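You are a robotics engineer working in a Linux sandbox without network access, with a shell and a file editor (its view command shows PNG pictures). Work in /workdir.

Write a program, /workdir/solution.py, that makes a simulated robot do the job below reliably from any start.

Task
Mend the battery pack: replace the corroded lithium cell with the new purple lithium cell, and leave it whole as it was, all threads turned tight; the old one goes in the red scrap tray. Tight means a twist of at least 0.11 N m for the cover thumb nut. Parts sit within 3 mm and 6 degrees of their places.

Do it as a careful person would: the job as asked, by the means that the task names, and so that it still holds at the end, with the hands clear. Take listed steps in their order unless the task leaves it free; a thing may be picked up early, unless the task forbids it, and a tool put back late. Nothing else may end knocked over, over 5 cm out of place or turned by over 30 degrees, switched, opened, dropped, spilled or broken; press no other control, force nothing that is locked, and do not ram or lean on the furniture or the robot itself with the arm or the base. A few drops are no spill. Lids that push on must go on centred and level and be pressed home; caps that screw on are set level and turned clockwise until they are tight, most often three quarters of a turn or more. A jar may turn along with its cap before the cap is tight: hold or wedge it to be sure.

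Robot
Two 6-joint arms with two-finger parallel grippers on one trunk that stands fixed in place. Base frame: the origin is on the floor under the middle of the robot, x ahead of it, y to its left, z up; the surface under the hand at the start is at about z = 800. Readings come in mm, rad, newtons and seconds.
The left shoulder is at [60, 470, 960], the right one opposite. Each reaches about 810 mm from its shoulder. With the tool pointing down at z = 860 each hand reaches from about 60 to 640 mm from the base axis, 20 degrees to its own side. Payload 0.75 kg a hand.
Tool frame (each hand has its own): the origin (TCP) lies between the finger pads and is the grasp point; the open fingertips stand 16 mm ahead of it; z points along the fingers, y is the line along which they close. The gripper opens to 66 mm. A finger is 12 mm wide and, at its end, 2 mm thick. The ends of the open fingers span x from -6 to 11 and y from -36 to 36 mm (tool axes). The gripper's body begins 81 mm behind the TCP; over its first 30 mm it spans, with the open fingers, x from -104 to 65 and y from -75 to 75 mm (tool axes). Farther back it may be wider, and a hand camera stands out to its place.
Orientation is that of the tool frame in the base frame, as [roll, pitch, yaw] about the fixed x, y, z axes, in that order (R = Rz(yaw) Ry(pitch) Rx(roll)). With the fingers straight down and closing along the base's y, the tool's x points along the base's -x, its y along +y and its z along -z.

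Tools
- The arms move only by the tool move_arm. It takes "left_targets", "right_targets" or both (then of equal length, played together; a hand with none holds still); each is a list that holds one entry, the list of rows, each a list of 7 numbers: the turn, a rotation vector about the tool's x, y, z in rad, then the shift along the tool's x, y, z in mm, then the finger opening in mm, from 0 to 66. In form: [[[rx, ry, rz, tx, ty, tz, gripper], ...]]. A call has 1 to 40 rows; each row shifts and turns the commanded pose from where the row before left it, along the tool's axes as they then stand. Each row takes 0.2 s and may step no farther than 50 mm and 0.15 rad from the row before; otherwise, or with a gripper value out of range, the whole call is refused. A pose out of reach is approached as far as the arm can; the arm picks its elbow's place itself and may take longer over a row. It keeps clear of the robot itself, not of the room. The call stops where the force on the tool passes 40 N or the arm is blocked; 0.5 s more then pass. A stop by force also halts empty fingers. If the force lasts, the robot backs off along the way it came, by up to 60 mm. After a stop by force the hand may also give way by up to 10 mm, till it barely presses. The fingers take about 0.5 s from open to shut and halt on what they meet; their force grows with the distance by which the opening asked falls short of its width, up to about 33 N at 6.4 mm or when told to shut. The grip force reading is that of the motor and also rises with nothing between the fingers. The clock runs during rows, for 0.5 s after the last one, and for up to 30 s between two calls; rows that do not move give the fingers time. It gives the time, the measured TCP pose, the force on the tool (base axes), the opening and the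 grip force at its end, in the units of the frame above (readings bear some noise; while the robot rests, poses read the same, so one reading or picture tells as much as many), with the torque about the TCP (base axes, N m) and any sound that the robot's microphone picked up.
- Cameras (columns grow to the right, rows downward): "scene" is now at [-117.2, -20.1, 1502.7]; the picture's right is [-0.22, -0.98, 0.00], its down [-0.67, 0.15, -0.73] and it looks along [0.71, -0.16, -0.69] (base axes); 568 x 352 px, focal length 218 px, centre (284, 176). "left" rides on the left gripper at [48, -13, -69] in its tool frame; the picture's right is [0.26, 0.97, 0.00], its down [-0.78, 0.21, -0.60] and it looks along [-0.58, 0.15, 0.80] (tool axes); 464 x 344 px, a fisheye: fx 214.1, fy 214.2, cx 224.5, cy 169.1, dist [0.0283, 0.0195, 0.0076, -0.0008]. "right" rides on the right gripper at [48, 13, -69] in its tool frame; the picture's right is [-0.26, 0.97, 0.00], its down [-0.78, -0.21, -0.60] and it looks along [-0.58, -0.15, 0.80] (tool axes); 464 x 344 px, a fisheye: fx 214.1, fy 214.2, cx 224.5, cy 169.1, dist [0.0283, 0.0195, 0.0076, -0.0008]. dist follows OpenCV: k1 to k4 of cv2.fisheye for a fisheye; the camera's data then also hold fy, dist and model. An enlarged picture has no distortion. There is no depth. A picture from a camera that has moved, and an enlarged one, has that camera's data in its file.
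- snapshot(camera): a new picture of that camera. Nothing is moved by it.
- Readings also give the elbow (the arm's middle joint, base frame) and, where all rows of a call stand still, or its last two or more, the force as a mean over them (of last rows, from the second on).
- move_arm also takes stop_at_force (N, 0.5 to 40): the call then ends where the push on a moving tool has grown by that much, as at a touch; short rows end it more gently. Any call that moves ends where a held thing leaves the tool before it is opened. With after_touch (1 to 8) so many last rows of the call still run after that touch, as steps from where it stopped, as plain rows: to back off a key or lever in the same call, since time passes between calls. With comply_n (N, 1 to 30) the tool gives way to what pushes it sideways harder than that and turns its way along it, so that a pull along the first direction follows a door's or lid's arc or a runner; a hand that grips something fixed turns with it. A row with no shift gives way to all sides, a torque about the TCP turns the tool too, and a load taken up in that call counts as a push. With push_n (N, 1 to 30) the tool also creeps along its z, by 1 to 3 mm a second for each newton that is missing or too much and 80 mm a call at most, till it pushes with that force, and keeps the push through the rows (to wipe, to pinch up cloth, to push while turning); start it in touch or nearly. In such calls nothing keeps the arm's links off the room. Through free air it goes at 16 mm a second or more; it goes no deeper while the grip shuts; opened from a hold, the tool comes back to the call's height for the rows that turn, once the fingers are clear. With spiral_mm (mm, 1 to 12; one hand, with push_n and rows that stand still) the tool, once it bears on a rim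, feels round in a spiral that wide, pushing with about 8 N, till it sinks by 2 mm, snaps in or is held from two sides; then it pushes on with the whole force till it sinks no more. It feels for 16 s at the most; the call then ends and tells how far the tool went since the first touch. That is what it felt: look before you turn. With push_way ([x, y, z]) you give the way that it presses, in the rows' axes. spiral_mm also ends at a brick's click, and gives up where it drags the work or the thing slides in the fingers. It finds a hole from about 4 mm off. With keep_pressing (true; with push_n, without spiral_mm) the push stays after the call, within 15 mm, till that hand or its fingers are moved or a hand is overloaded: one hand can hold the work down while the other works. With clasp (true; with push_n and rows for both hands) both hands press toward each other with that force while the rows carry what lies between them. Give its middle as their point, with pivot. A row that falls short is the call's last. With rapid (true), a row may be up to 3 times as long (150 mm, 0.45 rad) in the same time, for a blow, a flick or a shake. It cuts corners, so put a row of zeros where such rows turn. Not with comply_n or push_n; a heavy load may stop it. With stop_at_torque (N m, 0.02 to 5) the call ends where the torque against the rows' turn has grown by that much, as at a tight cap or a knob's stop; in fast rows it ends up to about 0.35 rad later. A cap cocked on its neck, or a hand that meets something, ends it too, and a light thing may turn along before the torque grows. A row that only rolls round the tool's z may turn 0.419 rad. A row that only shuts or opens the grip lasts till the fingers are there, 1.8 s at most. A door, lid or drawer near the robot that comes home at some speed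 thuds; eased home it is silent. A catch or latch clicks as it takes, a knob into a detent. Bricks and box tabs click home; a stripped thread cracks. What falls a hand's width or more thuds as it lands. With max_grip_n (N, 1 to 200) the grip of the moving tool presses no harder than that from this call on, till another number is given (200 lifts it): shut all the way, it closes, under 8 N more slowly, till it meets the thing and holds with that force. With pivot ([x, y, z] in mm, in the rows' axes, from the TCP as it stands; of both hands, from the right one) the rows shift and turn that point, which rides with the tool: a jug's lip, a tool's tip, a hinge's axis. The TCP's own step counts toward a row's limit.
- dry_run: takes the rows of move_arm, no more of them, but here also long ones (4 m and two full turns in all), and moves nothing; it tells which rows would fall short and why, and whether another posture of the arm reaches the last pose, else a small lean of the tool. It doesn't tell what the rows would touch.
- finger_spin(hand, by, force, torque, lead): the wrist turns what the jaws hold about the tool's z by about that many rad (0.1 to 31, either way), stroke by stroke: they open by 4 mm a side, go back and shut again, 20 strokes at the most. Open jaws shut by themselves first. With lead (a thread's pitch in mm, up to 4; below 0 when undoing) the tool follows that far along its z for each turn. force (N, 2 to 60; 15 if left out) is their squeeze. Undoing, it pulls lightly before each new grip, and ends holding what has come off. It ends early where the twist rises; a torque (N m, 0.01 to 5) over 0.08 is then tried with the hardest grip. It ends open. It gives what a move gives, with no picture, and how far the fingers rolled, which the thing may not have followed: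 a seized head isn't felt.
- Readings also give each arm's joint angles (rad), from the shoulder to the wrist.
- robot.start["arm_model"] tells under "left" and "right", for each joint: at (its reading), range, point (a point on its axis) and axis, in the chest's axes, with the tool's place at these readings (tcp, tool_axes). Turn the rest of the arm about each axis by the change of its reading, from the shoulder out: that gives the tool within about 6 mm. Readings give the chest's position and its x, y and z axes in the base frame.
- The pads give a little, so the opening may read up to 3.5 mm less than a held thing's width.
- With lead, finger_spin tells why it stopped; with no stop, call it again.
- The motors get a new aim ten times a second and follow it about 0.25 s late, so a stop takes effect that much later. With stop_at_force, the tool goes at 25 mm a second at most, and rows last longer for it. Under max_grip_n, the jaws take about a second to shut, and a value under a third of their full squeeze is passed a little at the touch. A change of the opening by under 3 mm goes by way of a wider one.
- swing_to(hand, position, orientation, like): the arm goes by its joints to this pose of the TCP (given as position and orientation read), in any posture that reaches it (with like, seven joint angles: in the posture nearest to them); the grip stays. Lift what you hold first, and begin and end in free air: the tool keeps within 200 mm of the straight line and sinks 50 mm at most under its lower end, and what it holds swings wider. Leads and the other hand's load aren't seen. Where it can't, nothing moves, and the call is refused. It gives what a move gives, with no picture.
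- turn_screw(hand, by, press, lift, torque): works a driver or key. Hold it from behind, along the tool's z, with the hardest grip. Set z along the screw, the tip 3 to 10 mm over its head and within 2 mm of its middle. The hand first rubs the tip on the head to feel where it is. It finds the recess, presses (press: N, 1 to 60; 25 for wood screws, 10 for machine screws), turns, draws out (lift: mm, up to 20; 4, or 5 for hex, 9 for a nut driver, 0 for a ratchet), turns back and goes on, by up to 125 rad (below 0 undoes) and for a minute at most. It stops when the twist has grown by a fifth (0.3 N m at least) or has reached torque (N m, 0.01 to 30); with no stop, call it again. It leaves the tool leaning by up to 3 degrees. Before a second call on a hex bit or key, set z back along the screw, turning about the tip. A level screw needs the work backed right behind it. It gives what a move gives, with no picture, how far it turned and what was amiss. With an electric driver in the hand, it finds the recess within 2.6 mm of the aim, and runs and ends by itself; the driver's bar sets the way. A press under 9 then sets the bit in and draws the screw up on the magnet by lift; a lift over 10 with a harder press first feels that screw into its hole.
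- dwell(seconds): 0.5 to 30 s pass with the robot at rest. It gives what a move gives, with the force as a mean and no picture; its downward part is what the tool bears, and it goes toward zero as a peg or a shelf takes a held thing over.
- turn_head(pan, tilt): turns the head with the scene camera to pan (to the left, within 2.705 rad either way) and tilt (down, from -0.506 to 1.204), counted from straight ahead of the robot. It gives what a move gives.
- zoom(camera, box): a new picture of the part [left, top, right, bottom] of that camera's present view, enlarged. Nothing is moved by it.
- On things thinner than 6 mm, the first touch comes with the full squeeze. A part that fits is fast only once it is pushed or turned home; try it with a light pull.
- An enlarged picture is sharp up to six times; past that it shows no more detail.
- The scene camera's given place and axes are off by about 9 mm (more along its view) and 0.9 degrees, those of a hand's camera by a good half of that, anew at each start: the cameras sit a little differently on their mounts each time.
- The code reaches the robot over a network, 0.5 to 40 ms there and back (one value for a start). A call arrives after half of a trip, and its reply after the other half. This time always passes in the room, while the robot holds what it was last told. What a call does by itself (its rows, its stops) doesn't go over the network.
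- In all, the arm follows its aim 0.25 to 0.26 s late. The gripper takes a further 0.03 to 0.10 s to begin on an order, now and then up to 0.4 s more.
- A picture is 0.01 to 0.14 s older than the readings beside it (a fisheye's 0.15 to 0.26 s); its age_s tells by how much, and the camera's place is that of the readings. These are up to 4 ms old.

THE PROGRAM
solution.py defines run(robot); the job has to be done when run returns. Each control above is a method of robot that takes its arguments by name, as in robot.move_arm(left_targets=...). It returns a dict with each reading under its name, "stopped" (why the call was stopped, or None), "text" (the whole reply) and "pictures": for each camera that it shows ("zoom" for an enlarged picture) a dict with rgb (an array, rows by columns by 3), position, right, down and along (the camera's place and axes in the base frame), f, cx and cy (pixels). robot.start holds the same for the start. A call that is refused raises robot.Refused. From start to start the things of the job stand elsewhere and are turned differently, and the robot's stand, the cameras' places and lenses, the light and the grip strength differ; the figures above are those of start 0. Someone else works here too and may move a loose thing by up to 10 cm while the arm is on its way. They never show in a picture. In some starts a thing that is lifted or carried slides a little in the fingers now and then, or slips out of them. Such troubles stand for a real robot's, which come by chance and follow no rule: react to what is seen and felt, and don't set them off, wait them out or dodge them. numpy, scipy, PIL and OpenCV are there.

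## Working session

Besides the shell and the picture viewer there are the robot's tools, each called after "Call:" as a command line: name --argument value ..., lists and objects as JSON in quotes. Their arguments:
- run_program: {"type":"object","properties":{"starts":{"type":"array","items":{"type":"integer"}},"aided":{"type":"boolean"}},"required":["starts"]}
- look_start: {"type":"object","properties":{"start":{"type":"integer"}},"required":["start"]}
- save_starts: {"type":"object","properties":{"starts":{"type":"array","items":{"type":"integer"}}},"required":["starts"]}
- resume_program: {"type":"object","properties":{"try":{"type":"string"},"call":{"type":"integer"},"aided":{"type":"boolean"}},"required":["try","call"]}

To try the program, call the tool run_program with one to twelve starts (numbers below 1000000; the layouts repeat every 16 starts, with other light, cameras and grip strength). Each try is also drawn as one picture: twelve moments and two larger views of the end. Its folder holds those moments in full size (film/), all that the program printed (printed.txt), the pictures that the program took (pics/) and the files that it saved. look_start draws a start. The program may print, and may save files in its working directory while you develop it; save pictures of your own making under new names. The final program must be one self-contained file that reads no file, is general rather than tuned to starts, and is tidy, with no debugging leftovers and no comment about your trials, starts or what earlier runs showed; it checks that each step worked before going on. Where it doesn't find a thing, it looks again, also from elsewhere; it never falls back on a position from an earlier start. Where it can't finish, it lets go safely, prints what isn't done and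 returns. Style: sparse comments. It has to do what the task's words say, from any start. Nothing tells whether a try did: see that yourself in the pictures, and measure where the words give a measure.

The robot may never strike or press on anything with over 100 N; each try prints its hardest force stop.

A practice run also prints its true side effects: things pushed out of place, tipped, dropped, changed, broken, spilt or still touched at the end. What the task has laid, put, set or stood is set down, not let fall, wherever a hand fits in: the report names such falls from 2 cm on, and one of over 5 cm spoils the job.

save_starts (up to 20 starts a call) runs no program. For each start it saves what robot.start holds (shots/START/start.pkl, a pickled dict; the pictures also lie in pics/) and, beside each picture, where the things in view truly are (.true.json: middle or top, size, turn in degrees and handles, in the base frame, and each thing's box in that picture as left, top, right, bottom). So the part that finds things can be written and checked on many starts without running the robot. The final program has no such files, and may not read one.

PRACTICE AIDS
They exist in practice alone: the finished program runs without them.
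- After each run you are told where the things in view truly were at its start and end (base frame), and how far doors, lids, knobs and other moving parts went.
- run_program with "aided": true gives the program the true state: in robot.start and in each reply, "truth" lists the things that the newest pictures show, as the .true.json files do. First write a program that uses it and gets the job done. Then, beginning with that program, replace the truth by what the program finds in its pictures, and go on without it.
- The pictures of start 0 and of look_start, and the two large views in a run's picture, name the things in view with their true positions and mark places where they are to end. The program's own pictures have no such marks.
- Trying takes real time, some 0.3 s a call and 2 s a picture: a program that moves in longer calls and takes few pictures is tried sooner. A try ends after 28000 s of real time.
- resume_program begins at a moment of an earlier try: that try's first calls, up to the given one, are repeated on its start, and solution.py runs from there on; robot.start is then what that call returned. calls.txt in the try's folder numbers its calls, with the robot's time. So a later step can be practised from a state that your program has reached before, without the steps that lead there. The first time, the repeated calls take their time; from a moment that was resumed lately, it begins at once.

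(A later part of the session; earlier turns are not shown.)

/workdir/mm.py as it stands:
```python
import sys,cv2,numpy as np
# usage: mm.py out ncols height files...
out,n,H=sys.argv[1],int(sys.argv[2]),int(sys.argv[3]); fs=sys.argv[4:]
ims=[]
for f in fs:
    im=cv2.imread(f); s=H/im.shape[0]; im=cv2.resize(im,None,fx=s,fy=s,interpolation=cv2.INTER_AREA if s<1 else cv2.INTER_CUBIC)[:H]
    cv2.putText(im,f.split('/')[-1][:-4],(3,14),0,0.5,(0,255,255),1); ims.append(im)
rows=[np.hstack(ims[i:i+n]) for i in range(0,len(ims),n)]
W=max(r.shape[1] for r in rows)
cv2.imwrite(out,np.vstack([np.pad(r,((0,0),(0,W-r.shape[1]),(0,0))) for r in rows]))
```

```bash
cd /workdir && cat devlib.py sum.py ed.py build.sh && cat off.py && ls runs | tail -20 && nproc && free -g
```

```text
# ---- dev
import pickle, time, os, traceback
np.set_printoptions(precision=2, suppress=True, linewidth=200)
LOG=open('log.txt','w'); SPY=[None]; N=[0]
def log(*a): print('%6.1f #%d'%(SPY[0].t,SPY[0].n),*a,file=LOG); LOG.flush()
def sketch(view,name,bodies,traces=()):
    im=np.clip(view.rgb,0,255).astype(np.uint8).copy()
    for corners in bodies:
        for p in outline(view,view.eye,corners)[1]: cv2.circle(im,tuple(np.round(np.clip(p,-999,999)).astype(int)),0,(0,255,255),-1)
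    N[0]+=1; cv2.imwrite('k%04d_%03d_%s.jpg'%(SPY[0].n,N[0],name),im[:,:,::-1])
class Spy:
    def __init__(s,r): s._r=r; s.truth=r.start.get('truth'); s.last=r.start; s.t=r.start.get('t',0); s.n=0; s.start=r.start; s.Refused=r.Refused; SPY[0]=s
    def __getattr__(s,n):
        f=getattr(s._r,n)
        def g(**k):
            s.n+=1
            try: r=f(**k)
            except s.Refused as e: log('      REFUSED',n,e); raise
            s.truth=r.get('truth') or s.truth; s.last=r; s.t=r.get('t',s.t)
            if 'pictures' not in r or not r['pictures']:
                ex=[l for l in r['text'].split('\n') if not l.startswith(('left_','right_','t:','chest','head','stops so far')) and l.strip() and 'joints allow' not in l]
                if ex or r['stopped']: log('      NOTE',n,r['stopped'],str(ex)[:300])
            return r
        return g
    def things(s,*names): return [(t['name'][-9:],t.get('centre'),t.get('yaw'),t.get('tilt')) for t in s.truth or [] if any(n in t['name'] for n in names)]
def P(p): return '%s yaw %.1f'%(p.p.round(1),np.degrees(p.yaw))+(' tilt %.1f'%np.degrees(p.tilt) if p.tilt>.01 else '')
KINDS=dict(PACK=PACK,COVERED=COVERED,BOARDED=BOARDED,BARE=BARE,COVER=COVER,BOARD=BOARD,NUT=NUT,CELL=CELL,OLD_CELL=OLD_CELL,TRAY=TRAY)
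CLASSES={c.__name__:c for c in (Pose,Chain,View,Thing,Arm,Bench,Job)}
def _new(name): return CLASSES[name].__new__(CLASSES[name])
class Pk(pickle.Pickler):
    def persistent_id(s,o):
        if isinstance(o,Spy): return 'robot'
        if isinstance(o,Kind): return [k for k in KINDS if KINDS[k] is o][0]
        if isinstance(o,type) and o.__name__ in CLASSES and CLASSES[o.__name__] is o: return 'class '+o.__name__
class Up(pickle.Unpickler):
    def persistent_load(s,p): return SPY[0] if p=='robot' else CLASSES[p[6:]] if p.startswith('class ') else KINDS[p]
def checkpoint(job,k):
    log('CHECKPOINT',k,'call',SPY[0].n,'cpu %.0f'%time.process_time(),SPY[0].things('case','lithium','contact','cover'))
    for a in job.arms:
        a.last_fit=None; a.wide.rgb=a.wide.rgb[...,:1].astype(np.uint8); a.wide.smooth=a.wide.hsv=None
    with open('state%d.pkl'%k,'wb') as f: Pk(f,2).dump((job,SPY[0].n))
_vinit=View.__init__
def _vi(s,picture,white=None):
    s.white=white_of(picture) if white is None else white
    s.key=(*np.round(picture['position'],1),round(picture['f'],1),round(picture['cx'],1)); _vinit(s,picture,s.white)
View.__init__=_vi
_fit=fit
def partlist(parts):
    for k,K in KINDS.items():
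        if parts is K.parts: return k+'.parts'
        if parts is K.held: return k+'.held'
        if parts is K.lying: return k+'.lying'
        if parts is K.perched: return k+'.perched'
    return '[STUD_PART]'
def fit(views,parts,pose,spread,*reaches,**kw):
    r=_fit(views,parts,pose,spread,*reaches,**kw)
    if getattr(SPY[0],'n',0):
        vs=[(v.key,v.white,v.eye.p,v.eye.R,cv2.imencode('.png',v.hidden)[1],getattr(v,'opening',None),(v.tool.p,v.tool.R) if hasattr(v,'tool') else None) for v in views]
        with open('fits.pkl','ab') as f: pickle.dump((SPY[0].n,[s.name for s in traceback.extract_stack()[:-1] if s.name[0]!='<' and s.name not in ('refit','match_up')][-1],vs,partlist(parts),(pose.p,pose.R),list(spread),reaches,(r[0].p,r[0].R),r[1]),f)
    return r
RESUME=None
def run(robot):
    robot=Spy(robot)
    try:
        if RESUME:
            job,robot.n=Up(open('/workdir/runs/%s/state%d.pkl'%RESUME,'rb')).load(); main(job,RESUME[1])
        else: main(Job(robot),0)
    except Exception: log(traceback.format_exc()); raise
    log('END',robot.things('case','lithium','contact','cover'))
def main(job,k): job.do(k)
import sys,re,glob,collections,numpy as np
runs=sorted(sum((glob.glob('/workdir/runs/%s*'%a) for a in sys.argv[1:]),[]))
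sh=collections.defaultdict(list)
for r in runs:
    print('==',r.split('/')[-1])
    tight=[]
    for l in open(r+'/log.txt'):
        l=l.rstrip(); s=l.split(None,2)[2] if len(l.split())>2 else l
        nums=lambda t:[float(x) for x in re.findall(r'-?\d+\.\d*',t)]
        show=False
        if re.search('TROUBLE|NOTE|REFUSED|Traceback|Error|SOMEONE|scout|recover',l): show=True
        if s.startswith('seek') and float(l.split()[0])>20: show=True
        m=re.match(r'regard (.*) share (\S+) \[(.*?)\] \[(.*?)\]',s)
        if m: sh['regard '+m[1].rstrip('12 ')].append(float(m[2])); show=float(m[2])<.58 or max(map(abs,nums(m[3])))>3.3 or max(map(abs,nums(m[4])))>3
        m=re.match(r'confirm (\D*)\d? (\d\.\d+) \[(.*?)\]',s)
        if m: sh['confirm '+m[1].strip()].append(float(m[2])); show=float(m[2])<.6 or max(map(abs,nums(m[3])))>2.5
        m=re.match(r'sight \w+ (\D*)\d? \[.*share \[(.*?)\] moved \[(.*?)\]',s)
        if m: b=max(nums(m[2])); sh['sight '+m[1].strip()].append(b); show=b<.7 or max(map(abs,nums(m[3])))>9
        m=re.match(r'(watch share|check pack|in hand|stud) (\S+)',s)
        if m: sh[m[1]].append(float(m[2])); show=float(m[2])<(.8 if m[1][0]=='w' else .62)
        m=re.match(r'calibrated.*share (\S+)',s)
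        if m: sh['calibrated'].append(float(m[1]))
        m=re.match(r'peck.*depth (\S+)',s)
        if m: sh['peck depth'].append(float(m[1])); show=float(m[1])<4.5
        m=re.match(r'seated.*proud (\S+)',s)
        if m: sh['proud'].append(float(m[1]))
        m=re.match(r'put .*height (\S+)',s)
        if m: sh['put height'].append(float(m[1])); show=abs(float(m[1]))>3
        m=re.match(r'grasp .*miss \[(.*?)\]',s)
        if m: sh['grasp miss'].append(np.linalg.norm(nums(m[1]))); show=sh['grasp miss'][-1]>1.7
        m=re.match(r'lift nut: pack risen (\S+)',s)
        if m: sh['risen'].append(float(m[1])); show=float(m[1])>3
        if s.startswith('do z') and ' None ' not in s: w=s.split(); tight.append('z%s %s %s'%(w[2],w[9][:5],' '.join(w[10+(w[9]!='tight'):][-3:])))
        if show: print(l[:190])
    print('   ',' | '.join(tight))
for k,v in sorted(sh.items()): print('%-28s n %3d'%(k,len(v)),np.round(np.percentile(v,[0,10,50,100]),2))
def sub(f,a,b):
    f='/workdir/src/'+f if '/' not in f else f
    s=open(f).read(); assert s.count(a)==1,(f,a,s.count(a)); open(f,'w').write(s.replace(a,b))
def between(f,a,b,new):
    f='/workdir/src/'+f
    s=open(f).read(); assert s.count(a)==1,(a,s.count(a)); i=s.index(a); j=s.index(b,i); open(f,'w').write(s[:i]+new+s[j:])
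# usage: build.sh [extra.py] ; dev build
cd /workdir; cat src/[a-g]_*.py devlib.py $1 > solution.py; python3 -m py_compile solution.py
# offline helpers: load a run's checkpoint and its pictures
import os,sys,glob,json,pickle,time
_cwd=os.getcwd(); os.chdir('/tmp')
exec(''.join(open(f).read() for f in sorted(glob.glob('/workdir/src/[a-g]_*.py')))+open('/workdir/devlib.py').read())
os.chdir(_cwd)
class _S: t=0; n=0
SPY[0]=_S()
def state(run,k): return Up(open('/workdir/runs/%s/state%d.pkl'%(run,k),'rb')).load()[0]
def pic(run,sk):
    ref=cv2.imread(glob.glob('/workdir/runs/%s/%s*.jpg'%(run,sk))[0],0).astype(float); best=(-1,None)
    for f in glob.glob('/workdir/runs/%s/pics/*.png'%run):
        im=cv2.imread(f,0)
        if im.shape==ref.shape: best=max(best,(np.corrcoef(im.ravel()[::7],ref.ravel()[::7])[0,1],f))
    d=json.load(open(best[1][:-4]+'.json')); d['rgb']=cv2.imread(best[1])[:,:,::-1].copy(); return d
def inhand(arm,d,opening):
    v=View(d,arm.white); v.tool=Pose(); v.eye=arm.mount; v.opening=opening
    v.hidden=v.shadow([finger(s,opening,70) for s in (1,-1)],4); return v
def draw(view,bodies,traces=()):
    im=np.clip(view.rgb,0,255).astype(np.uint8).copy()
    im[view.hidden>0]=im[view.hidden>0]//2+np.array([0,0,60],np.uint8)
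    for corners in bodies:
        for p in outline(view,view.eye,corners)[1]: cv2.circle(im,tuple(np.round(p).astype(int)),0,(0,255,255),-1)
    for t in traces:
        for p in t.found: cv2.circle(im,tuple(np.round(p).astype(int)),1,(255,255,0),-1)
    return im[:,:,::-1]

def pics(run):
    out=[]
    for f in sorted(glob.glob('/workdir/runs/%s/pics/*.json'%run)):
        if 'true' in f: continue
        d=json.load(open(f)); d['file']=f[:-5]+'.png'; out.append(d)
    return out
def loadpic(d):
    d=dict(d); d['rgb']=cv2.imread(d['file'])[:,:,::-1].copy(); return d
class Rec: pass
def fits(run,caller=None,name=None):
    P_=pics(run); keys=np.array([[*d['position'],d['f'],d['cx']] for d in P_])
    with open('/workdir/runs/%s/fits.pkl'%run,'rb') as f:
        while True:
            try: n,c,vs,pl,pose,spread,reaches,res,share=pickle.load(f)
            except EOFError: return
            if caller and c not in caller or name and pl not in name: continue
            r=Rec(); r.n,r.caller,r.name,r.parts,r.pose,r.spread,r.reaches,r.result,r.share=n,c,pl,eval(pl),Pose(*pose),spread,reaches,Pose(*res),share
            r.views=[]
            for key,white,p,R,hid,op,tool in vs:
                v=View(loadpic(P_[np.abs(keys-key).sum(1).argmin()]),white); v.eye=Pose(p,R); v.hidden=cv2.imdecode(hid,0); v.opening=op
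                if tool: v.tool=Pose(*tool)
                r.views.append(v)
            yield r
025_start28
026_start28
027_start28
028_start28
029_start32
029_start33
029_start34
029_start36
030_start32
030_start33
030_start34
030_start36
031_start35
031_start37
031_start38
031_start39
031_start42
031_start45
031_start46
031_start47
2
               total        used        free      shared  buff/cache   available
Mem:               3           0           3           0           0           3
Swap:              0           0           0
```

```bash
cd /workdir && sh build.sh && cp -r src old/src_032
```

```text
(no output)
```

Call:
run_program --starts '[40,41,43,44]'

```text
start 40: the program ran to its end; ended at 1237 s after 1075 calls; force stops 0; side effects: none; picture: runs/032_start40/film.png
truly, at the start (base frame, mm): battery case middle [369.0, 48.0, 849.0], turned -110.0 degrees; purple lithium cell middle [462.0, 64.0, 832.0], turned 10.0 degrees; orange battery cover middle [369.0, 48.0, 865.0], turned -110.0 degrees; cover thumb nut middle [384.0, 92.0, 894.0], turned -110.0 degrees; red scrap tray top [310.0, -165.0, 804.0], turned -90.0 degrees; red scrap tray middle [310.0, -165.0, 812.0], turned -90.0 degrees; parts scale tare button middle [524.0, 75.0, 819.0], slid to -0.0 (shut 0.0, open 2.0); steel parts dish middle [570.0, -100.0, 821.0], turned -90.0 degrees; purple spare board middle [495.0, 295.0, 804.0], turned -113.0 degrees; pliers middle [581.0, 229.0, 807.0], turned 2.0 degrees
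truly, at the end (base frame, mm): battery case middle [364.0, 51.0, 849.0], turned -116.0 degrees; purple lithium cell middle [364.0, 51.0, 838.0], turned -63.0 degrees; orange battery cover middle [364.0, 50.0, 865.0], turned -117.0 degrees; cover thumb nut middle [385.0, 93.0, 894.0], turned 106.0 degrees; cover thumb nut middle [367.0, 23.0, 894.0], turned -73.0 degrees; corroded lithium cell middle [310.0, -164.0, 836.0], turned -91.0 degrees; red scrap tray top [310.0, -165.0, 804.0], turned -90.0 degrees; red scrap tray middle [310.0, -165.0, 812.0], turned -90.0 degrees; purple spare board middle [495.0, 295.0, 804.0], turned -113.0 degrees; wing nut middle [508.0, 535.0, 807.0], turned -50.0 degrees; silver rechargeable cell middle [540.0, 330.0, 807.0], turned 169.0 degrees; circuit board with a cold joint middle [550.0, 470.0, 806.0], turned -84.0 degrees; large washer middle [503.0, 575.0, 801.0], turned -10.0 degrees; blue rechargeable cell middle [570.0, 330.0, 807.0], turned 174.0 degrees; brass wool tip cleaner middle [560.0, 585.0, 814.0], turned -90.0 degrees; green rechargeable cell middle [600.0, 330.0, 807.0], turned 180.0 degrees
truly, parts that move: parts scale tare button slides from 0 (shut) to 2 (open) mm: -0 at the start, -0 to -0 on the way, -0 at the end; top drawer unit drawer slides from 0 (shut) to 455 (open) mm: 0 at the start, 0 to 0 on the way, 0 at the end; charger spring contact slides from 0 (shut) to 4 (open) mm: -0 at the start, -0 to -0 on the way, -0 at the end
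putting the corroded cell in the scrap tray: the hand camera did not show what was expected
putting back the cover: the pack is not where it was
tightening thumb nut 2: the fingers did not close on thumb nut 2
tightening thumb nut 2: the fingers did not close on thumb nut 2
tightening thumb nut 2: the fingers did not close on thumb nut 2
tightening thumb nut 2: the fingers did not close on thumb nut 2
tightening thumb nut 2: the fingers did not close on thumb nut 2
tightening thumb nut 2: the fingers did not close on thumb nut 2
not done: tightening thumb nut 2, trying thumb nut 1 again, putting the pack back in its place

start 41: the program ran to its end; ended at 1283 s after 1143 calls; force stops 0; side effects: none; picture: runs/032_start41/film.png
truly, at the start (base frame, mm): battery case middle [318.0, 51.0, 849.0], turned -57.0 degrees; purple lithium cell middle [383.0, -41.0, 832.0], turned 142.0 degrees; orange battery cover middle [318.0, 51.0, 865.0], turned -57.0 degrees; cover thumb nut middle [292.0, 91.0, 894.0], turned -57.0 degrees; cover thumb nut middle [343.0, 12.0, 894.0], turned -57.0 degrees; red scrap tray top [362.0, -148.0, 804.0], turned 91.0 degrees; red scrap tray middle [362.0, -148.0, 812.0], turned 91.0 degrees; purple spare board middle [495.0, 295.0, 804.0], turned -113.0 degrees; steel parts dish middle [570.0, -100.0, 821.0], turned -90.0 degrees; pliers middle [581.0, 229.0, 807.0], turned 2.0 degrees; silver rechargeable cell middle [540.0, 330.0, 807.0], turned 169.0 degrees; blue rechargeable cell middle [570.0, 330.0, 807.0], turned 174.0 degrees; parts scale middle [610.0, 130.0, 809.0], turned -90.0 degrees; green rechargeable cell middle [600.0, 330.0, 807.0], turned -180.0 degrees; flux pen middle [604.0, 387.0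, 807.0], turned -97.0 degrees; circuit board with a cold joint middle [550.0, 470.0, 806.0], turned -84.0 degrees
truly, at the end (base frame, mm): battery case middle [315.0, 52.0, 849.0], turned -59.0 degrees; orange battery cover middle [314.0, 52.0, 865.0], turned -58.0 degrees; cover thumb nut middle [290.0, 93.0, 894.0], turned 107.0 degrees; cover thumb nut middle [339.0, 12.0, 894.0], turned -66.0 degrees; corroded lithium cell middle [361.0, -148.0, 836.0], turned -89.0 degrees; red scrap tray top [362.0, -148.0, 804.0], turned 91.0 degrees; purple spare board middle [495.0, 295.0, 804.0], turned -113.0 degrees; red scrap tray middle [362.0, -148.0, 812.0], turned 91.0 degrees; wing nut middle [508.0, 535.0, 807.0], turned -50.0 degrees; silver rechargeable cell middle [540.0, 330.0, 807.0], turned 169.0 degrees; circuit board with a cold joint middle [550.0, 470.0, 806.0], turned -84.0 degrees; large washer middle [503.0, 575.0, 801.0], turned -10.0 degrees; blue rechargeable cell middle [570.0, 330.0, 807.0], turned 174.0 degrees; brass wool tip cleaner middle [560.0, 585.0, 814.0], turned -90.0 degrees; green rechargeable cell middle [600.0, 330.0, 807.0], turned -180.0 degrees
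truly, parts that move: parts scale tare button slides from 0 (shut) to 2 (open) mm: -0 at the start, -0 to -0 on the way, -0 at the end; top drawer unit drawer slides from 0 (shut) to 455 (open) mm: 0 at the start, 0 to 0 on the way, 0 at the end
done

start 43: the program ran to its end; ended at 1112 s after 1026 calls; force stops 0; side effects: none; picture: runs/032_start43/film.png
truly, at the start (base frame, mm): battery case middle [300.0, 198.0, 849.0], turned -79.0 degrees; purple lithium cell middle [269.0, 76.0, 832.0], turned 1.0 degrees; orange battery cover middle [300.0, 198.0, 865.0], turned -79.0 degrees; cover thumb nut middle [291.0, 244.0, 894.0], turned -79.0 degrees; cover thumb nut middle [309.0, 151.0, 894.0], turned -79.0 degrees; red scrap tray top [322.0, -53.0, 804.0], turned 148.0 degrees; purple spare board middle [495.0, 345.0, 804.0], turned -113.0 degrees; silver rechargeable cell middle [540.0, 380.0, 807.0], turned 169.0 degrees; blue rechargeable cell middle [570.0, 380.0, 807.0], turned 174.0 degrees; circuit board with a cold joint middle [550.0, 520.0, 806.0], turned -84.0 degrees; green rechargeable cell middle [600.0, 380.0, 807.0], turned -180.0 degrees; pliers middle [581.0, 279.0, 807.0], turned 2.0 degrees; flux pen middle [604.0, 437.0, 807.0], turned -97.0 degrees; fume fan switch middle [729.0, 500.0, 958.0], turned to -10.0 degrees (shut -10.0, open 10.0)
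truly, at the end (base frame, mm): battery case middle [299.0, 200.0, 849.0], turned -80.0 degrees; orange battery cover middle [299.0, 199.0, 865.0], turned -79.0 degrees; cover thumb nut middle [291.0, 246.0, 894.0], turned 115.0 degrees; cover thumb nut middle [307.0, 153.0, 894.0], turned 156.0 degrees; corroded lithium cell middle [320.0, -53.0, 836.0], turned -91.0 degrees; red scrap tray top [322.0, -54.0, 804.0], turned 148.0 degrees; purple spare board middle [495.0, 345.0, 804.0], turned -113.0 degrees; silver rechargeable cell middle [540.0, 380.0, 807.0], turned 169.0 degrees; blue rechargeable cell middle [570.0, 380.0, 807.0], turned 174.0 degrees; circuit board with a cold joint middle [550.0, 520.0, 806.0], turned -84.0 degrees; red scrap tray middle [322.0, -54.0, 812.0], turned 148.0 degrees; pliers middle [581.0, 279.0, 807.0], turned 2.0 degrees; green rechargeable cell middle [600.0, 380.0, 807.0], turned -180.0 degrees
truly, parts that move: fume fan switch turns from -10 (shut) to 10 (open) degrees: -10 at the start, -10 to -10 on the way, -10 at the end; parts scale tare button slides from 0 (shut) to 2 (open) mm: -0 at the start, -0 to -0 on the way, -0 at the end; top drawer unit drawer slides from 0 (shut) to 455 (open) mm: 0 at the start, 0 to 0 on the way, 0 at the end
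tightening thumb nut 2: thumb nut 2 is not where it was
done

start 44: the program ran to its end; ended at 1216 s after 1096 calls; force stops 0; side effects: none; picture: runs/032_start44/film.png
truly, at the start (base frame, mm): battery case middle [322.0, 161.0, 849.0], turned -95.0 degrees; purple lithium cell middle [413.0, 71.0, 832.0], turned 27.0 degrees; orange battery cover middle [322.0, 161.0, 865.0], turned -95.0 degrees; cover thumb nut middle [326.0, 208.0, 894.0], turned -95.0 degrees; cover thumb nut middle [318.0, 114.0, 894.0], turned -95.0 degrees; red scrap tray top [319.0, -94.0, 804.0], turned 25.0 degrees; red scrap tray middle [319.0, -94.0, 812.0], turned 25.0 degrees; parts scale tare button middle [524.0, 75.0, 819.0], slid to -0.0 (shut 0.0, open 2.0); steel parts dish middle [570.0, -100.0, 821.0], turned -90.0 degrees; purple spare board middle [495.0, 295.0, 804.0], turned -113.0 degrees; silver rechargeable cell middle [540.0, 330.0, 807.0], turned 169.0 degrees; parts scale middle [610.0, 130.0, 809.0], turned -90.0 degrees; circuit board with a cold joint middle [550.0, 470.0, 806.0], turned -84.0 degrees; blue rechargeable cell middle [570.0, 330.0, 807.0], turned 174.0 degrees; wing nut middle [508.0, 535.0, 807.0], turned -50.0 degrees; pliers middle [581.0, 229.0, 807.0], turned 2.0 degrees
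truly, at the end (base frame, mm): battery case middle [323.0, 164.0, 849.0], turned -96.0 degrees; orange battery cover middle [323.0, 165.0, 865.0], turned -96.0 degrees; cover thumb nut middle [327.0, 211.0, 894.0], turned 25.0 degrees; cover thumb nut middle [318.0, 117.0, 894.0], turned -135.0 degrees; corroded lithium cell middle [318.0, -96.0, 836.0], turned -82.0 degrees; red scrap tray top [320.0, -93.0, 804.0], turned 25.0 degrees; purple spare board middle [495.0, 295.0, 804.0], turned -113.0 degrees; red scrap tray middle [320.0, -93.0, 812.0], turned 25.0 degrees; wing nut middle [508.0, 535.0, 807.0], turned -50.0 degrees; silver rechargeable cell middle [540.0, 330.0, 807.0], turned 169.0 degrees; large washer middle [503.0, 575.0, 801.0], turned -10.0 degrees; circuit board with a cold joint middle [550.0, 470.0, 806.0], turned -84.0 degrees; blue rechargeable cell middle [570.0, 330.0, 807.0], turned 174.0 degrees
truly, parts that move: parts scale tare button slides from 0 (shut) to 2 (open) mm: -0 at the start, -0 to -0 on the way, -0 at the end; top drawer unit drawer slides from 0 (shut) to 455 (open) mm: 0 at the start, 0 to 0 on the way, 0 at the end
putting back the contact board: the contact board is not where it was
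done
```

```bash
cd /workdir && python3 sum.py 032 | cut -c1-220
```

```text
== 032_start40
 176.4 #151 regard thumb nut 1 share 0.49 [ 1.51  0.45 -0.18] [-0.32  0.3   0.05] grip [-1.51  0.45 18.18]
 178.9 #153 put thumb nut 1 [272. 132. 800.] yaw -45.0 height -3.3
 353.2 #291 regard the cover share 1.00 [ 0.1  -0.64 -5.88] [-0.61 -0.55  0.06] grip [ 2.38  0.64 43.08]
 462.2 #386 TROUBLE putting the corroded cell in the scrap tray the hand camera did not show what was expected
 692.2 #591 check pack 0.00 [0. 0. 0.] 0.0
 692.2 #591 TROUBLE putting back the cover the pack is not where it was
 761.8 #643    peck miss [-0.23 -0.14 -0.11] depth -0.2 drift [ 1.19 -1.16]
 774.9 #656    peck miss [-0.3   0.25 -0.17] depth -0.2 drift [ 1.68 -1.25]
 787.7 #668    peck miss [-0.11 -0.37 -0.04] depth 0.2 drift [ 0.89 -1.43]
 801.9 #682    peck miss [ 0.   -0.04  0.35] depth 0.1 drift [ 1.37 -1.36]
1069.0 #940    peck miss [-0.24 -0.11 -0.01] depth 4.0 drift [ 0.81 -0.67]
1089.1 #959 TROUBLE tightening thumb nut 2 the fingers did not close on thumb nut 2
1119.6 #985 TROUBLE tightening thumb nut 2 the fingers did not close on thumb nut 2
1147.0 #1006 TROUBLE tightening thumb nut 2 the fingers did not close on thumb nut 2
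1173.7 #1027 TROUBLE tightening thumb nut 2 the fingers did not close on thumb nut 2
1200.4 #1048 TROUBLE tightening thumb nut 2 the fingers did not close on thumb nut 2
1227.2 #1069 TROUBLE tightening thumb nut 2 the fingers did not close on thumb nut 2
    z1.5 tight 3.6:0.06 3.2:0.16 3.1:0.18
== 032_start41
 612.2 #517    peck miss [-0.04  0.2   0.43] depth 0.6 drift [ 1.48 -0.92]
 628.8 #533    peck miss [0.35 0.06 0.88] depth 0.2 drift [ 1.99 -1.89]
 642.3 #545    peck miss [ 0.09  0.31 -0.66] depth 0.0 drift [ 1.11 -1.75]
 658.9 #561    peck miss [-0.09  0.16 -0.06] depth -0.0 drift [ 2.3  -2.22]
 663.6 #566 regard the new cell share 0.96 [-3.36  0.05  0.4 ] [ 0.08  3.42 -0.29] grip [14.08 -0.36 64.04]
    z1.7 tight 3.4:0.04 3.1:0.17 3.0:0.13 | z4.1 tight 3.3:0.03 2.9:0.15 2.9:0.20 | z4.5 tight p11 -0.1:0.19 -0.2:0.20
== 032_start43
 796.3 #705 confirm thumb nut 2 0.00 [0. 0. 0.]
 796.3 #705 TROUBLE tightening thumb nut 2 thumb nut 2 is not where it was
 803.2 #711    seek thumb nut 2 0.58 0.30 [400.5 331.6 800. ] yaw -23.0
 844.3 #754    peck miss [0.45 0.18 0.3 ] depth 3.5 drift [ 0.27 -0.01]
    z3.2 tight 3.3:0.10 3.2:0.15 3.1:0.16 | z0.0 slid 3.0:0.04 2.9:-0.02 2.6:0.05 | z4.3 tight p9 2.2:0.12 2.2:0.24 | z4.0 tight -0.2:0.02 -0.3:0.14 -0.3:0.23
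== 032_start44
 593.7 #501 confirm the contact board 0.08 [ 0.73 -0.   -0.  ]
 593.7 #501 TROUBLE putting back the contact board the contact board is not where it was
 602.3 #507    seek the contact board 0.58 0.58 [438.5 226.9 800.2] yaw 91.0
 740.5 #633    peck miss [ 0.19 -0.07  0.83] depth 2.7 drift [ 1.25 -0.49]
 751.1 #647    peck miss [-0.11  0.14  0.03] depth 2.1 drift [ 2.51 -0.03]
 758.5 #657    peck miss [-0.2  -0.19 -1.  ] depth 2.0 drift [ 2.06 -0.14]
 982.2 #879    peck miss [-0.01  0.2   0.49] depth 2.7 drift [ 1.2  -1.17]
    z2.1 tight 3.0:0.07 3.0:0.14 2.9:0.15 | z4.5 tight 3.8:0.04 3.5:0.17 3.4:0.19 | z5.7 tight -0.1:0.12 -0.2:0.16 -0.3:0.15
calibrated                   n   7 [0.71 0.73 0.83 0.86]
check pack                   n  21 [0.   0.78 0.95 1.  ]
confirm the contact board    n   5 [0.08 0.45 1.   1.  ]
confirm the corroded cell    n   3 [1. 1. 1. 1.]
confirm the cover            n   5 [1. 1. 1. 1.]
confirm the new cell         n   5 [0.81 0.86 0.95 0.97]
confirm the pack             n  15 [0.98 0.99 1.   1.  ]
confirm thumb nut            n   9 [0.   0.69 0.93 1.  ]
grasp miss                   n  40 [0.1  0.33 0.59 1.25]
in hand                      n  12 [0.92 0.93 0.95 0.97]
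peck depth                   n  32 [-0.2   0.01  5.6   8.  ]
proud                        n  12 [-0.6  -0.49  0.1   1.1 ]
put height                   n  28 [-3.3  -2.63 -1.6   1.6 ]
regard the contact board     n   8 [0.99 1.   1.   1.  ]
regard the corroded cell     n   7 [1. 1. 1. 1.]
regard the cover             n  14 [0.88 0.92 0.94 1.  ]
regard the new cell          n   9 [0.96 0.97 0.98 0.99]
regard the pack              n   3 [0.79 0.82 0.94 0.96]
regard thumb nut             n  16 [0.49 0.67 0.74 0.84]
risen                        n   8 [0.2 0.2 0.4 0.8]
sight the contact board      n   5 [0.97 0.97 1.   1.  ]
sight the corroded cell      n   7 [1. 1. 1. 1.]
sight the cover              n   5 [0.9  0.92 0.99 1.  ]
sight the new cell           n   5 [0.88 0.9  0.93 0.95]
sight the pack               n  60 [0.79 0.82 0.87 0.89]
sight the scrap tray         n   4 [0.87 0.91 1.   1.  ]
sight thumb nut              n   9 [1. 1. 1. 1.]
stud                         n  12 [0.81 0.84 0.98 1.  ]
watch share                  n 143 [0.8  0.97 1.   1.  ]
```

View /workdir/runs/032_start40/film.png

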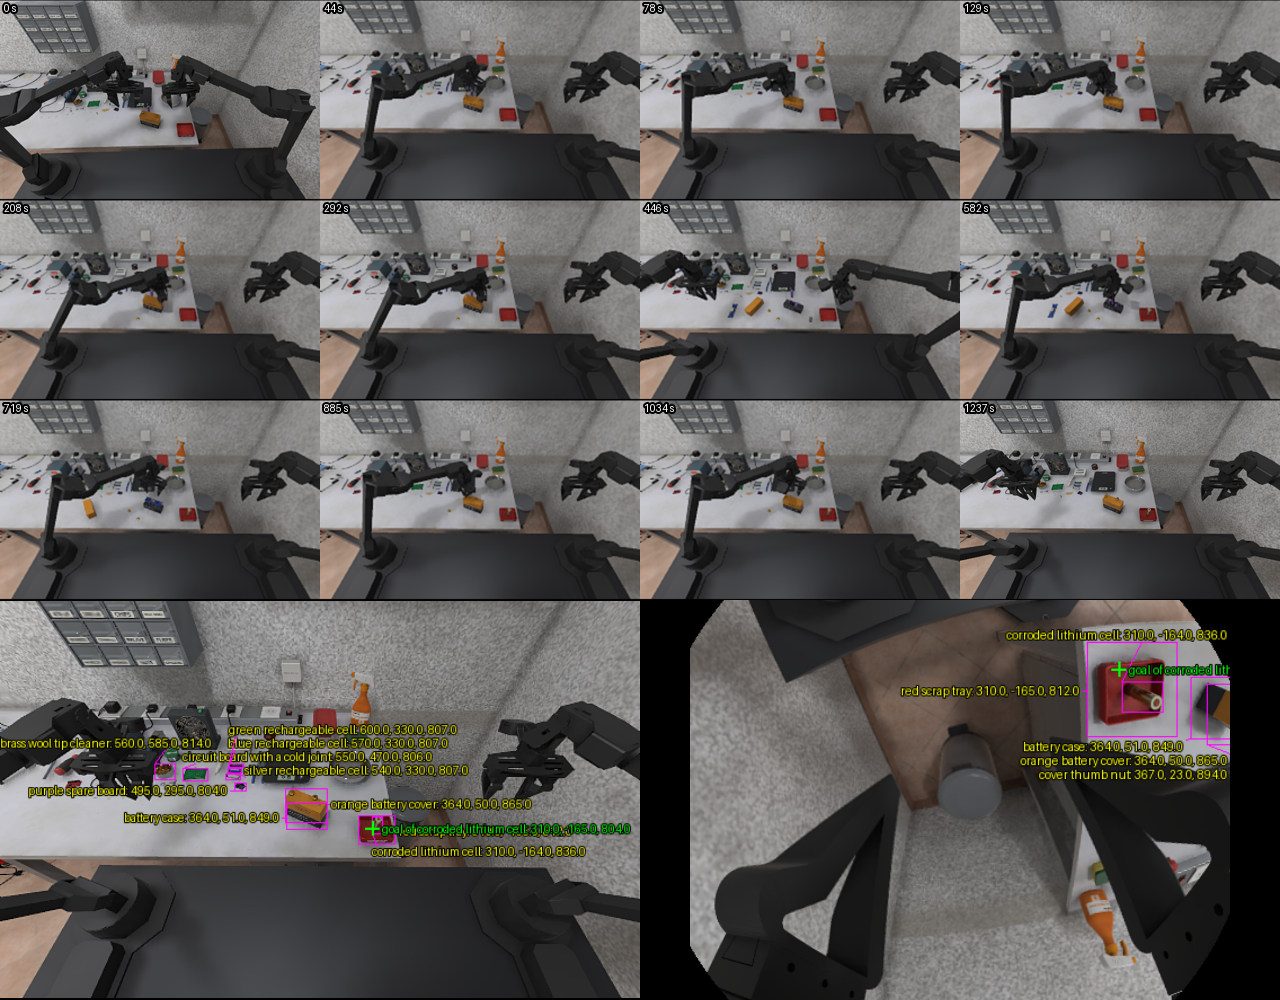

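```bash
cd /workdir && awk '$1>1025 && $1<1125' runs/032_start40/log.txt | cut -c1-200; ls runs/032_start40 | awk -F_ '/^k/{n=substr($1,2)+0; if(n>915&&n<990)print}'; echo; awk '$1>420 && $1<830' runs/032_start40/log.txt | grep -v shows | cut -c1-200
```

```text
1026.7 #897    shows the pack 0.82 [0. 0. 0.]
1026.7 #897    shows the scrap tray 0.64 [ 0. -3.  0.]
1026.7 #897    shows the corroded cell 0.29 [ 3. -3.  0.]
1026.7 #897    shows thumb nut 2 0.76 [0. 0. 0.]
1026.7 #897 survey the pack [355.6  42.9 797.5] yaw 66.5 the scrap tray [ 298.2 -168.8  799.9] yaw 90.1 the corroded cell [ 297.7 -168.4  803.8] yaw 44.1 thumb nut 2 [331.3 196.6 800. ] yaw -45.4
1035.2 #904    shows the pack 0.71 [0. 0. 0.]
1035.2 #904    shows the pack 0.72 [0. 0. 0.]
1035.2 #904 sight left the pack [355.7  42.7 797.6] yaw 66.6 share [0.88 0.88 0.88] moved [ 0.18 -0.2   0.03]
1042.7 #911    shows thumb nut 2 0.98 [0. 0. 0.]
1042.7 #911    shows thumb nut 2 1.0 [0. 0. 0.]
1042.7 #911 sight left thumb nut 2 [331.4 196.6 796.3] yaw -43.7 share [1. 1. 1.] moved [ 0.09 -0.01 -3.73]
1047.8 #915 confirm thumb nut 2 0.93 [-0.63  0.75  0.86]
1053.3 #922 grasp thumb nut 2 miss [-0.06 -0.1   0.32] q [0.76 0.37 1.94 0.   0.83 0.79] lean 0.00
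1055.7 #926 regard thumb nut 2 share 0.84 [ 2.08  0.97 -2.56] [ 0.01 -0.07 -0.  ] grip [-2.43  0.97 22.  ]
1063.4 #933    watch share 1.00 [-0.62 -0.26  0.01] -0.1
1063.4 #933 in hand 0.92 [-1.99  0.87 21.48] [-2.43  0.97 22.  ]
1063.4 #933 stud 1.00 [0.97 0.6  0.01] nudge [0. 0. 0.] [0. 0. 0.]
1069.0 #940    peck miss [-0.24 -0.11 -0.01] depth 4.0 drift [ 0.81 -0.67]
1077.2 #947    run z 10.3 op 15.6 undone 36.9 [0.01 0.03]
1084.2 #953    watch share 0.94 [ 0.21 -0.01  0.05] 0.2
1087.4 #957    centre [ 1.55  1.62 -2.56]
1089.1 #959 TROUBLE tightening thumb nut 2 the fingers did not close on thumb nut 2
1098.1 #965    shows the pack 0.76 [0. 0. 0.]
1098.1 #965    shows the scrap tray 0.64 [ 0. -3.  0.]
1098.1 #965    shows the corroded cell 0.32 [ 6. -3.  0.]
1098.1 #965 survey the pack [355.3  42.4 797.6] yaw 66.7 the scrap tray [ 298.2 -168.8  799.9] yaw 90.1 the corroded cell [ 297.7 -168.4  803.8] yaw 44.1
1106.5 #972    shows the pack 0.67 [3. 0. 0.]
1106.5 #972    shows the pack 0.82 [0. 0. 0.]
1106.5 #972 sight left the pack [355.5  42.6 797.5] yaw 65.4 share [0.86 0.86 0.86] moved [ 0.18  0.15 -0.12]
1113.0 #977    watch share 1.00 [-0.34 -0.08  0.07] -0.2
1117.8 #983    centre [ 0.37 -0.3   0.62]
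1119.6 #985 TROUBLE tightening thumb nut 2 the fingers did not close on thumb nut 2
k0926_115_regard.jpg
k0933_116_watch.jpg
k0933_117_sleeve.jpg
k0953_118_watch.jpg
k0965_119_survey.jpg
k0972_120_sight.jpg
k0972_121_sight.jpg
k0977_122_watch.jpg

 424.0 #349 regard the corroded cell share 1.00 [-0.58 -0.05  1.49] [0.07 0.02 0.01] grip [ 2.49 -0.05 58.47]
 426.7 #351 put the corroded cell [260. -64. 800.] yaw -67.5 height -1.6
 434.6 #357 survey the pack [357.   41.3 796.9] yaw 65.5 the scrap tray [ 297.5 -169.3  801.2] yaw 89.2 the new cell [450.8  56.6 799.6] yaw -0.3 the cover [352.8 291.8 800. ] yaw 150.0 the contact bo
 434.6 #357 move the corroded cell [23.14 15.38]
 462.2 #386 TROUBLE putting the corroded cell in the scrap tray the hand camera did not show what was expected
 466.5 #389 survey the pack [357.   41.3 796.9] yaw 65.5 the scrap tray [ 297.5 -169.3  801.2] yaw 89.2 the new cell [450.8  56.6 799.6] yaw -0.3 the cover [352.8 291.8 800. ] yaw 150.0 the contact bo
 466.5 #389 move the corroded cell [23.14 15.38]
 494.2 #418 calibrated right [ 297.5 -169.3  799.6] yaw 90.1 [-0.03 -0.29  0.21  0.65  2.79 -3.92] [ 5.4  -6.15 -0.9 ] [  57.79 -474.79  960.  ] share 0.74
 503.7 #425 sight right the corroded cell [258.7 -61.7 799.4] yaw -67.9 share [1. 1. 1.] moved [-2.14  3.09 -0.59]
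 509.4 #429 confirm the corroded cell 1.00 [-0.21 -0.2   1.27]
 513.8 #434 grasp the corroded cell miss [-0.17  0.17  0.04] q [ 1.12  0.49  1.55 -0.    1.1  -0.05] lean 0.00
 520.4 #441 regard the corroded cell share 1.00 [-0.33  0.12  0.85] [ 0.01 -0.07  0.02] grip [ 2.68  0.12 59.19]
 523.3 #443 put the corroded cell [ 297.5 -169.3  804. ] yaw 45.0 height -0.2
 533.6 #454 sight right the scrap tray [ 298.2 -168.8  799.9] yaw 90.1 share [1. 1. 1.] moved [0.67 0.53 0.3 ]
 540.7 #462 sight right the corroded cell [ 297.7 -168.4  803.8] yaw 44.1 share [1. 1. 1.] moved [-1.61 -1.12 -0.25]
 540.7 #462 CHECKPOINT 6 call 462 cpu 19 []
 540.7 #462 == putting in the new cell
 544.7 #465 survey the pack [357.   41.3 796.9] yaw 65.5 the scrap tray [ 298.2 -168.8  799.9] yaw 90.1 the new cell [450.8  56.6 799.6] yaw -0.3 the cover [352.8 291.8 800. ] yaw 150.0 the contact bo
 553.2 #472 sight left the pack [356.5  41.9 797.1] yaw 65.6 share [0.82 0.82 0.82] moved [-0.43  0.55  0.2 ]
 560.5 #479 sight left the new cell [453.  57. 798.] yaw 4.3 share [0.93 0.93 0.93] moved [ 2.23  0.46 -1.63]
 565.8 #483 confirm the new cell 0.94 [-0.28  0.36 -0.68]
 568.5 #486 grasp the new cell miss [-0.25  0.37 -0.83] q [0.79 0.91 0.78 0.   1.44 0.08] lean 0.00
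 575.5 #493 regard the new cell share 0.98 [-0.54 -0.71 -0.89] [-1.11  0.46  0.32] grip [ 2.54 -0.71 61.16]
 576.3 #495 check pack 0.78 [ 0.16  0.19 -0.  ] 0.1
 587.8 #505    peck miss [-0.35 -0.08 -0.48] depth 7.3 drift [-0.4  -0.08]
 591.0 #506 seated the new cell proud -0.4
 594.6 #509 CHECKPOINT 7 call 509 cpu 21 []
 594.6 #509 == putting back the contact board
 599.7 #512 survey the pack [356.7  42.1 797.1] yaw 65.7 the scrap tray [ 298.2 -168.8  799.9] yaw 90.1 the cover [352.8 291.8 800. ] yaw 150.0 the contact board [332.6 432.4 800. ] yaw 180.0 the corr
 608.2 #519 sight left the pack [356.5  42.1 796.9] yaw 65.6 share [0.82 0.82 0.82] moved [-0.23 -0.01 -0.19]
 617.4 #526 sight left the contact board [334.  432.5 797.5] yaw -179.9 share [1.   0.62 0.71] moved [ 1.4   0.08 -2.46]
 623.0 #530 confirm the contact board 1.00 [-1.25 -0.11  0.38]
 627.0 #535 grasp the contact board miss [-0.48  0.41 -0.44] q [0.11 0.12 2.34 0.   0.68 0.11] lean 0.00
 638.2 #543 regard the contact board share 1.00 [ 1.52 -0.09  1.13] [ 0.07 -0.    0.08] grip [ 3.73  0.09 20.22]
 639.0 #545 check pack 1.00 [-0.12 -0.11 -0.  ] 0.1
 645.4 #552    peck miss [-0.15  0.08 -0.63] depth 7.5 drift [-0.41  0.15]
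 648.0 #553 seated the contact board proud 0.9
 651.1 #556 CHECKPOINT 8 call 556 cpu 22 []
 651.1 #556 == putting back the cover
 656.2 #559 survey the pack [356.4  42.  796.9] yaw 65.7 the scrap tray [ 298.2 -168.8  799.9] yaw 90.1 the cover [352.8 291.8 800. ] yaw 150.0 the corroded cell [ 297.7 -168.4  803.8] yaw 44.1 thumb 
 664.7 #566 sight left the pack [355.9  41.5 797.9] yaw 65.7 tilt 0.6 share [0.87 0.87 0.87] moved [-0.5  -0.44  0.99]
 673.1 #573 sight left the cover [353.4 291.3 797.4] yaw 149.8 share [0.99 0.99 0.99] moved [ 0.59 -0.45 -2.59]
 678.3 #577 confirm the cover 1.00 [-0.75  0.11  0.02]
 682.7 #582 grasp the cover miss [-0.21 -0.14 -0.34] q [ 0.52  0.23  2.08 -0.    0.83 -0.01] lean 0.00
 691.4 #589 regard the cover share 0.88 [1.26 0.09 0.64] [ 0.29  0.01 -0.12] grip [ 3.45 -0.09 37.12]
 692.2 #591 check pack 0.00 [0. 0. 0.] 0.0
 692.2 #591 TROUBLE putting back the cover the pack is not where it was
 698.7 #594 regard the cover share 0.94 [0.   0.15 0.01] [ 0.1  -0.03 -0.04] grip [ 3.45 -0.24 37.11]
 701.1 #596 put the cover [332. 444. 800.] yaw 30.0 height -2.2
 713.8 #605 survey the pack [355.9  41.5 797.9] yaw 65.7 tilt 0.6 the scrap tray [ 298.2 -168.8  799.9] yaw 90.1 the cover [333.5 444.5 800. ] yaw 30.4 the corroded cell [ 297.7 -168.4  803.8] yaw 44.
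 722.4 #612 sight left the pack [356.1  41.8 797.6] yaw 65.7 tilt 0.7 share [0.88 0.88 0.88] moved [ 0.23  0.3  -0.32]
 732.1 #619 sight left the cover [334.4 444.8 797.1] yaw 30.5 share [0.9  0.9  0.89] moved [ 0.92  0.31 -2.92]
 737.6 #623 confirm the cover 1.00 [-0.7   0.32  0.53]
 740.4 #626 grasp the cover miss [-0.25 -0.31  0.51] q [ 0.06  0.07  2.33 -0.01  0.75  0.6 ] lean 0.00
 751.5 #633 regard the cover share 0.93 [-0.85  0.08  0.98] [-0.42  0.35 -0.18] grip [ 2.78  0.08 36.14]
 752.3 #635 check pack 0.97 [ 0.19 -0.35  0.03] 0.3
 761.8 #643    peck miss [-0.23 -0.14 -0.11] depth -0.2 drift [ 1.19 -1.16]
 767.1 #649 regard the cover share 0.93 [-0.11  0.02  0.  ] [0.06 0.27 0.02] grip [ 2.89  0.1  36.14]
 767.9 #651 check pack 0.97 [0.19 0.07 0.04] -0.1
 774.9 #656    peck miss [-0.3   0.25 -0.17] depth -0.2 drift [ 1.68 -1.25]
 779.5 #661 regard the cover share 0.92 [-0.1   0.   -0.02] [-0.04  0.19  0.03] grip [ 3.    0.1  36.15]
 780.3 #663 check pack 0.94 [-0.2  -0.17  0.04] 0.3
 787.7 #668    peck miss [-0.11 -0.37 -0.04] depth 0.2 drift [ 0.89 -1.43]
 792.3 #673 regard the cover share 0.92 [-0.13  0.03  0.02] [0.03 0.32 0.04] grip [ 3.13  0.14 36.13]
 793.1 #675 check pack 0.98 [-0.64  0.18  0.04] 0.4
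 801.9 #682    peck miss [ 0.   -0.04  0.35] depth 0.1 drift [ 1.37 -1.36]
 806.5 #687 regard the cover share 0.94 [-0.29 -0.07 -0.01] [-0.06  0.63  0.01] grip [ 3.42  0.07 36.13]
 807.3 #689 check pack 0.95 [0.09 0.15 0.03] 0.0
 814.6 #694    peck miss [-0.29  0.26  0.07] depth 7.1 drift [-0.49  0.28]
 816.1 #695 seated the cover proud 0.1
 819.4 #698 CHECKPOINT 9 call 698 cpu 26 []
 819.4 #698 == tightening thumb nut 1
 824.6 #701 survey the pack [355.7  41.7 797.7] yaw 66.6 tilt 0.6 the scrap tray [ 298.2 -168.8  799.9] yaw 90.1 the corroded cell [ 297.7 -168.4  803.8] yaw 44.1 thumb nut 1 [271. 133. 800.] yaw -45.
```

```bash
cd /workdir && R=runs/032_start40; python3 mm.py /tmp/a.png 4 330 $R/k0926* $R/k0933*sleeve* $R/k0953* $R/k0977* $R/k0591* $R/k0635* $R/k0633* $R/k0689*
```

```text
(no output)
```

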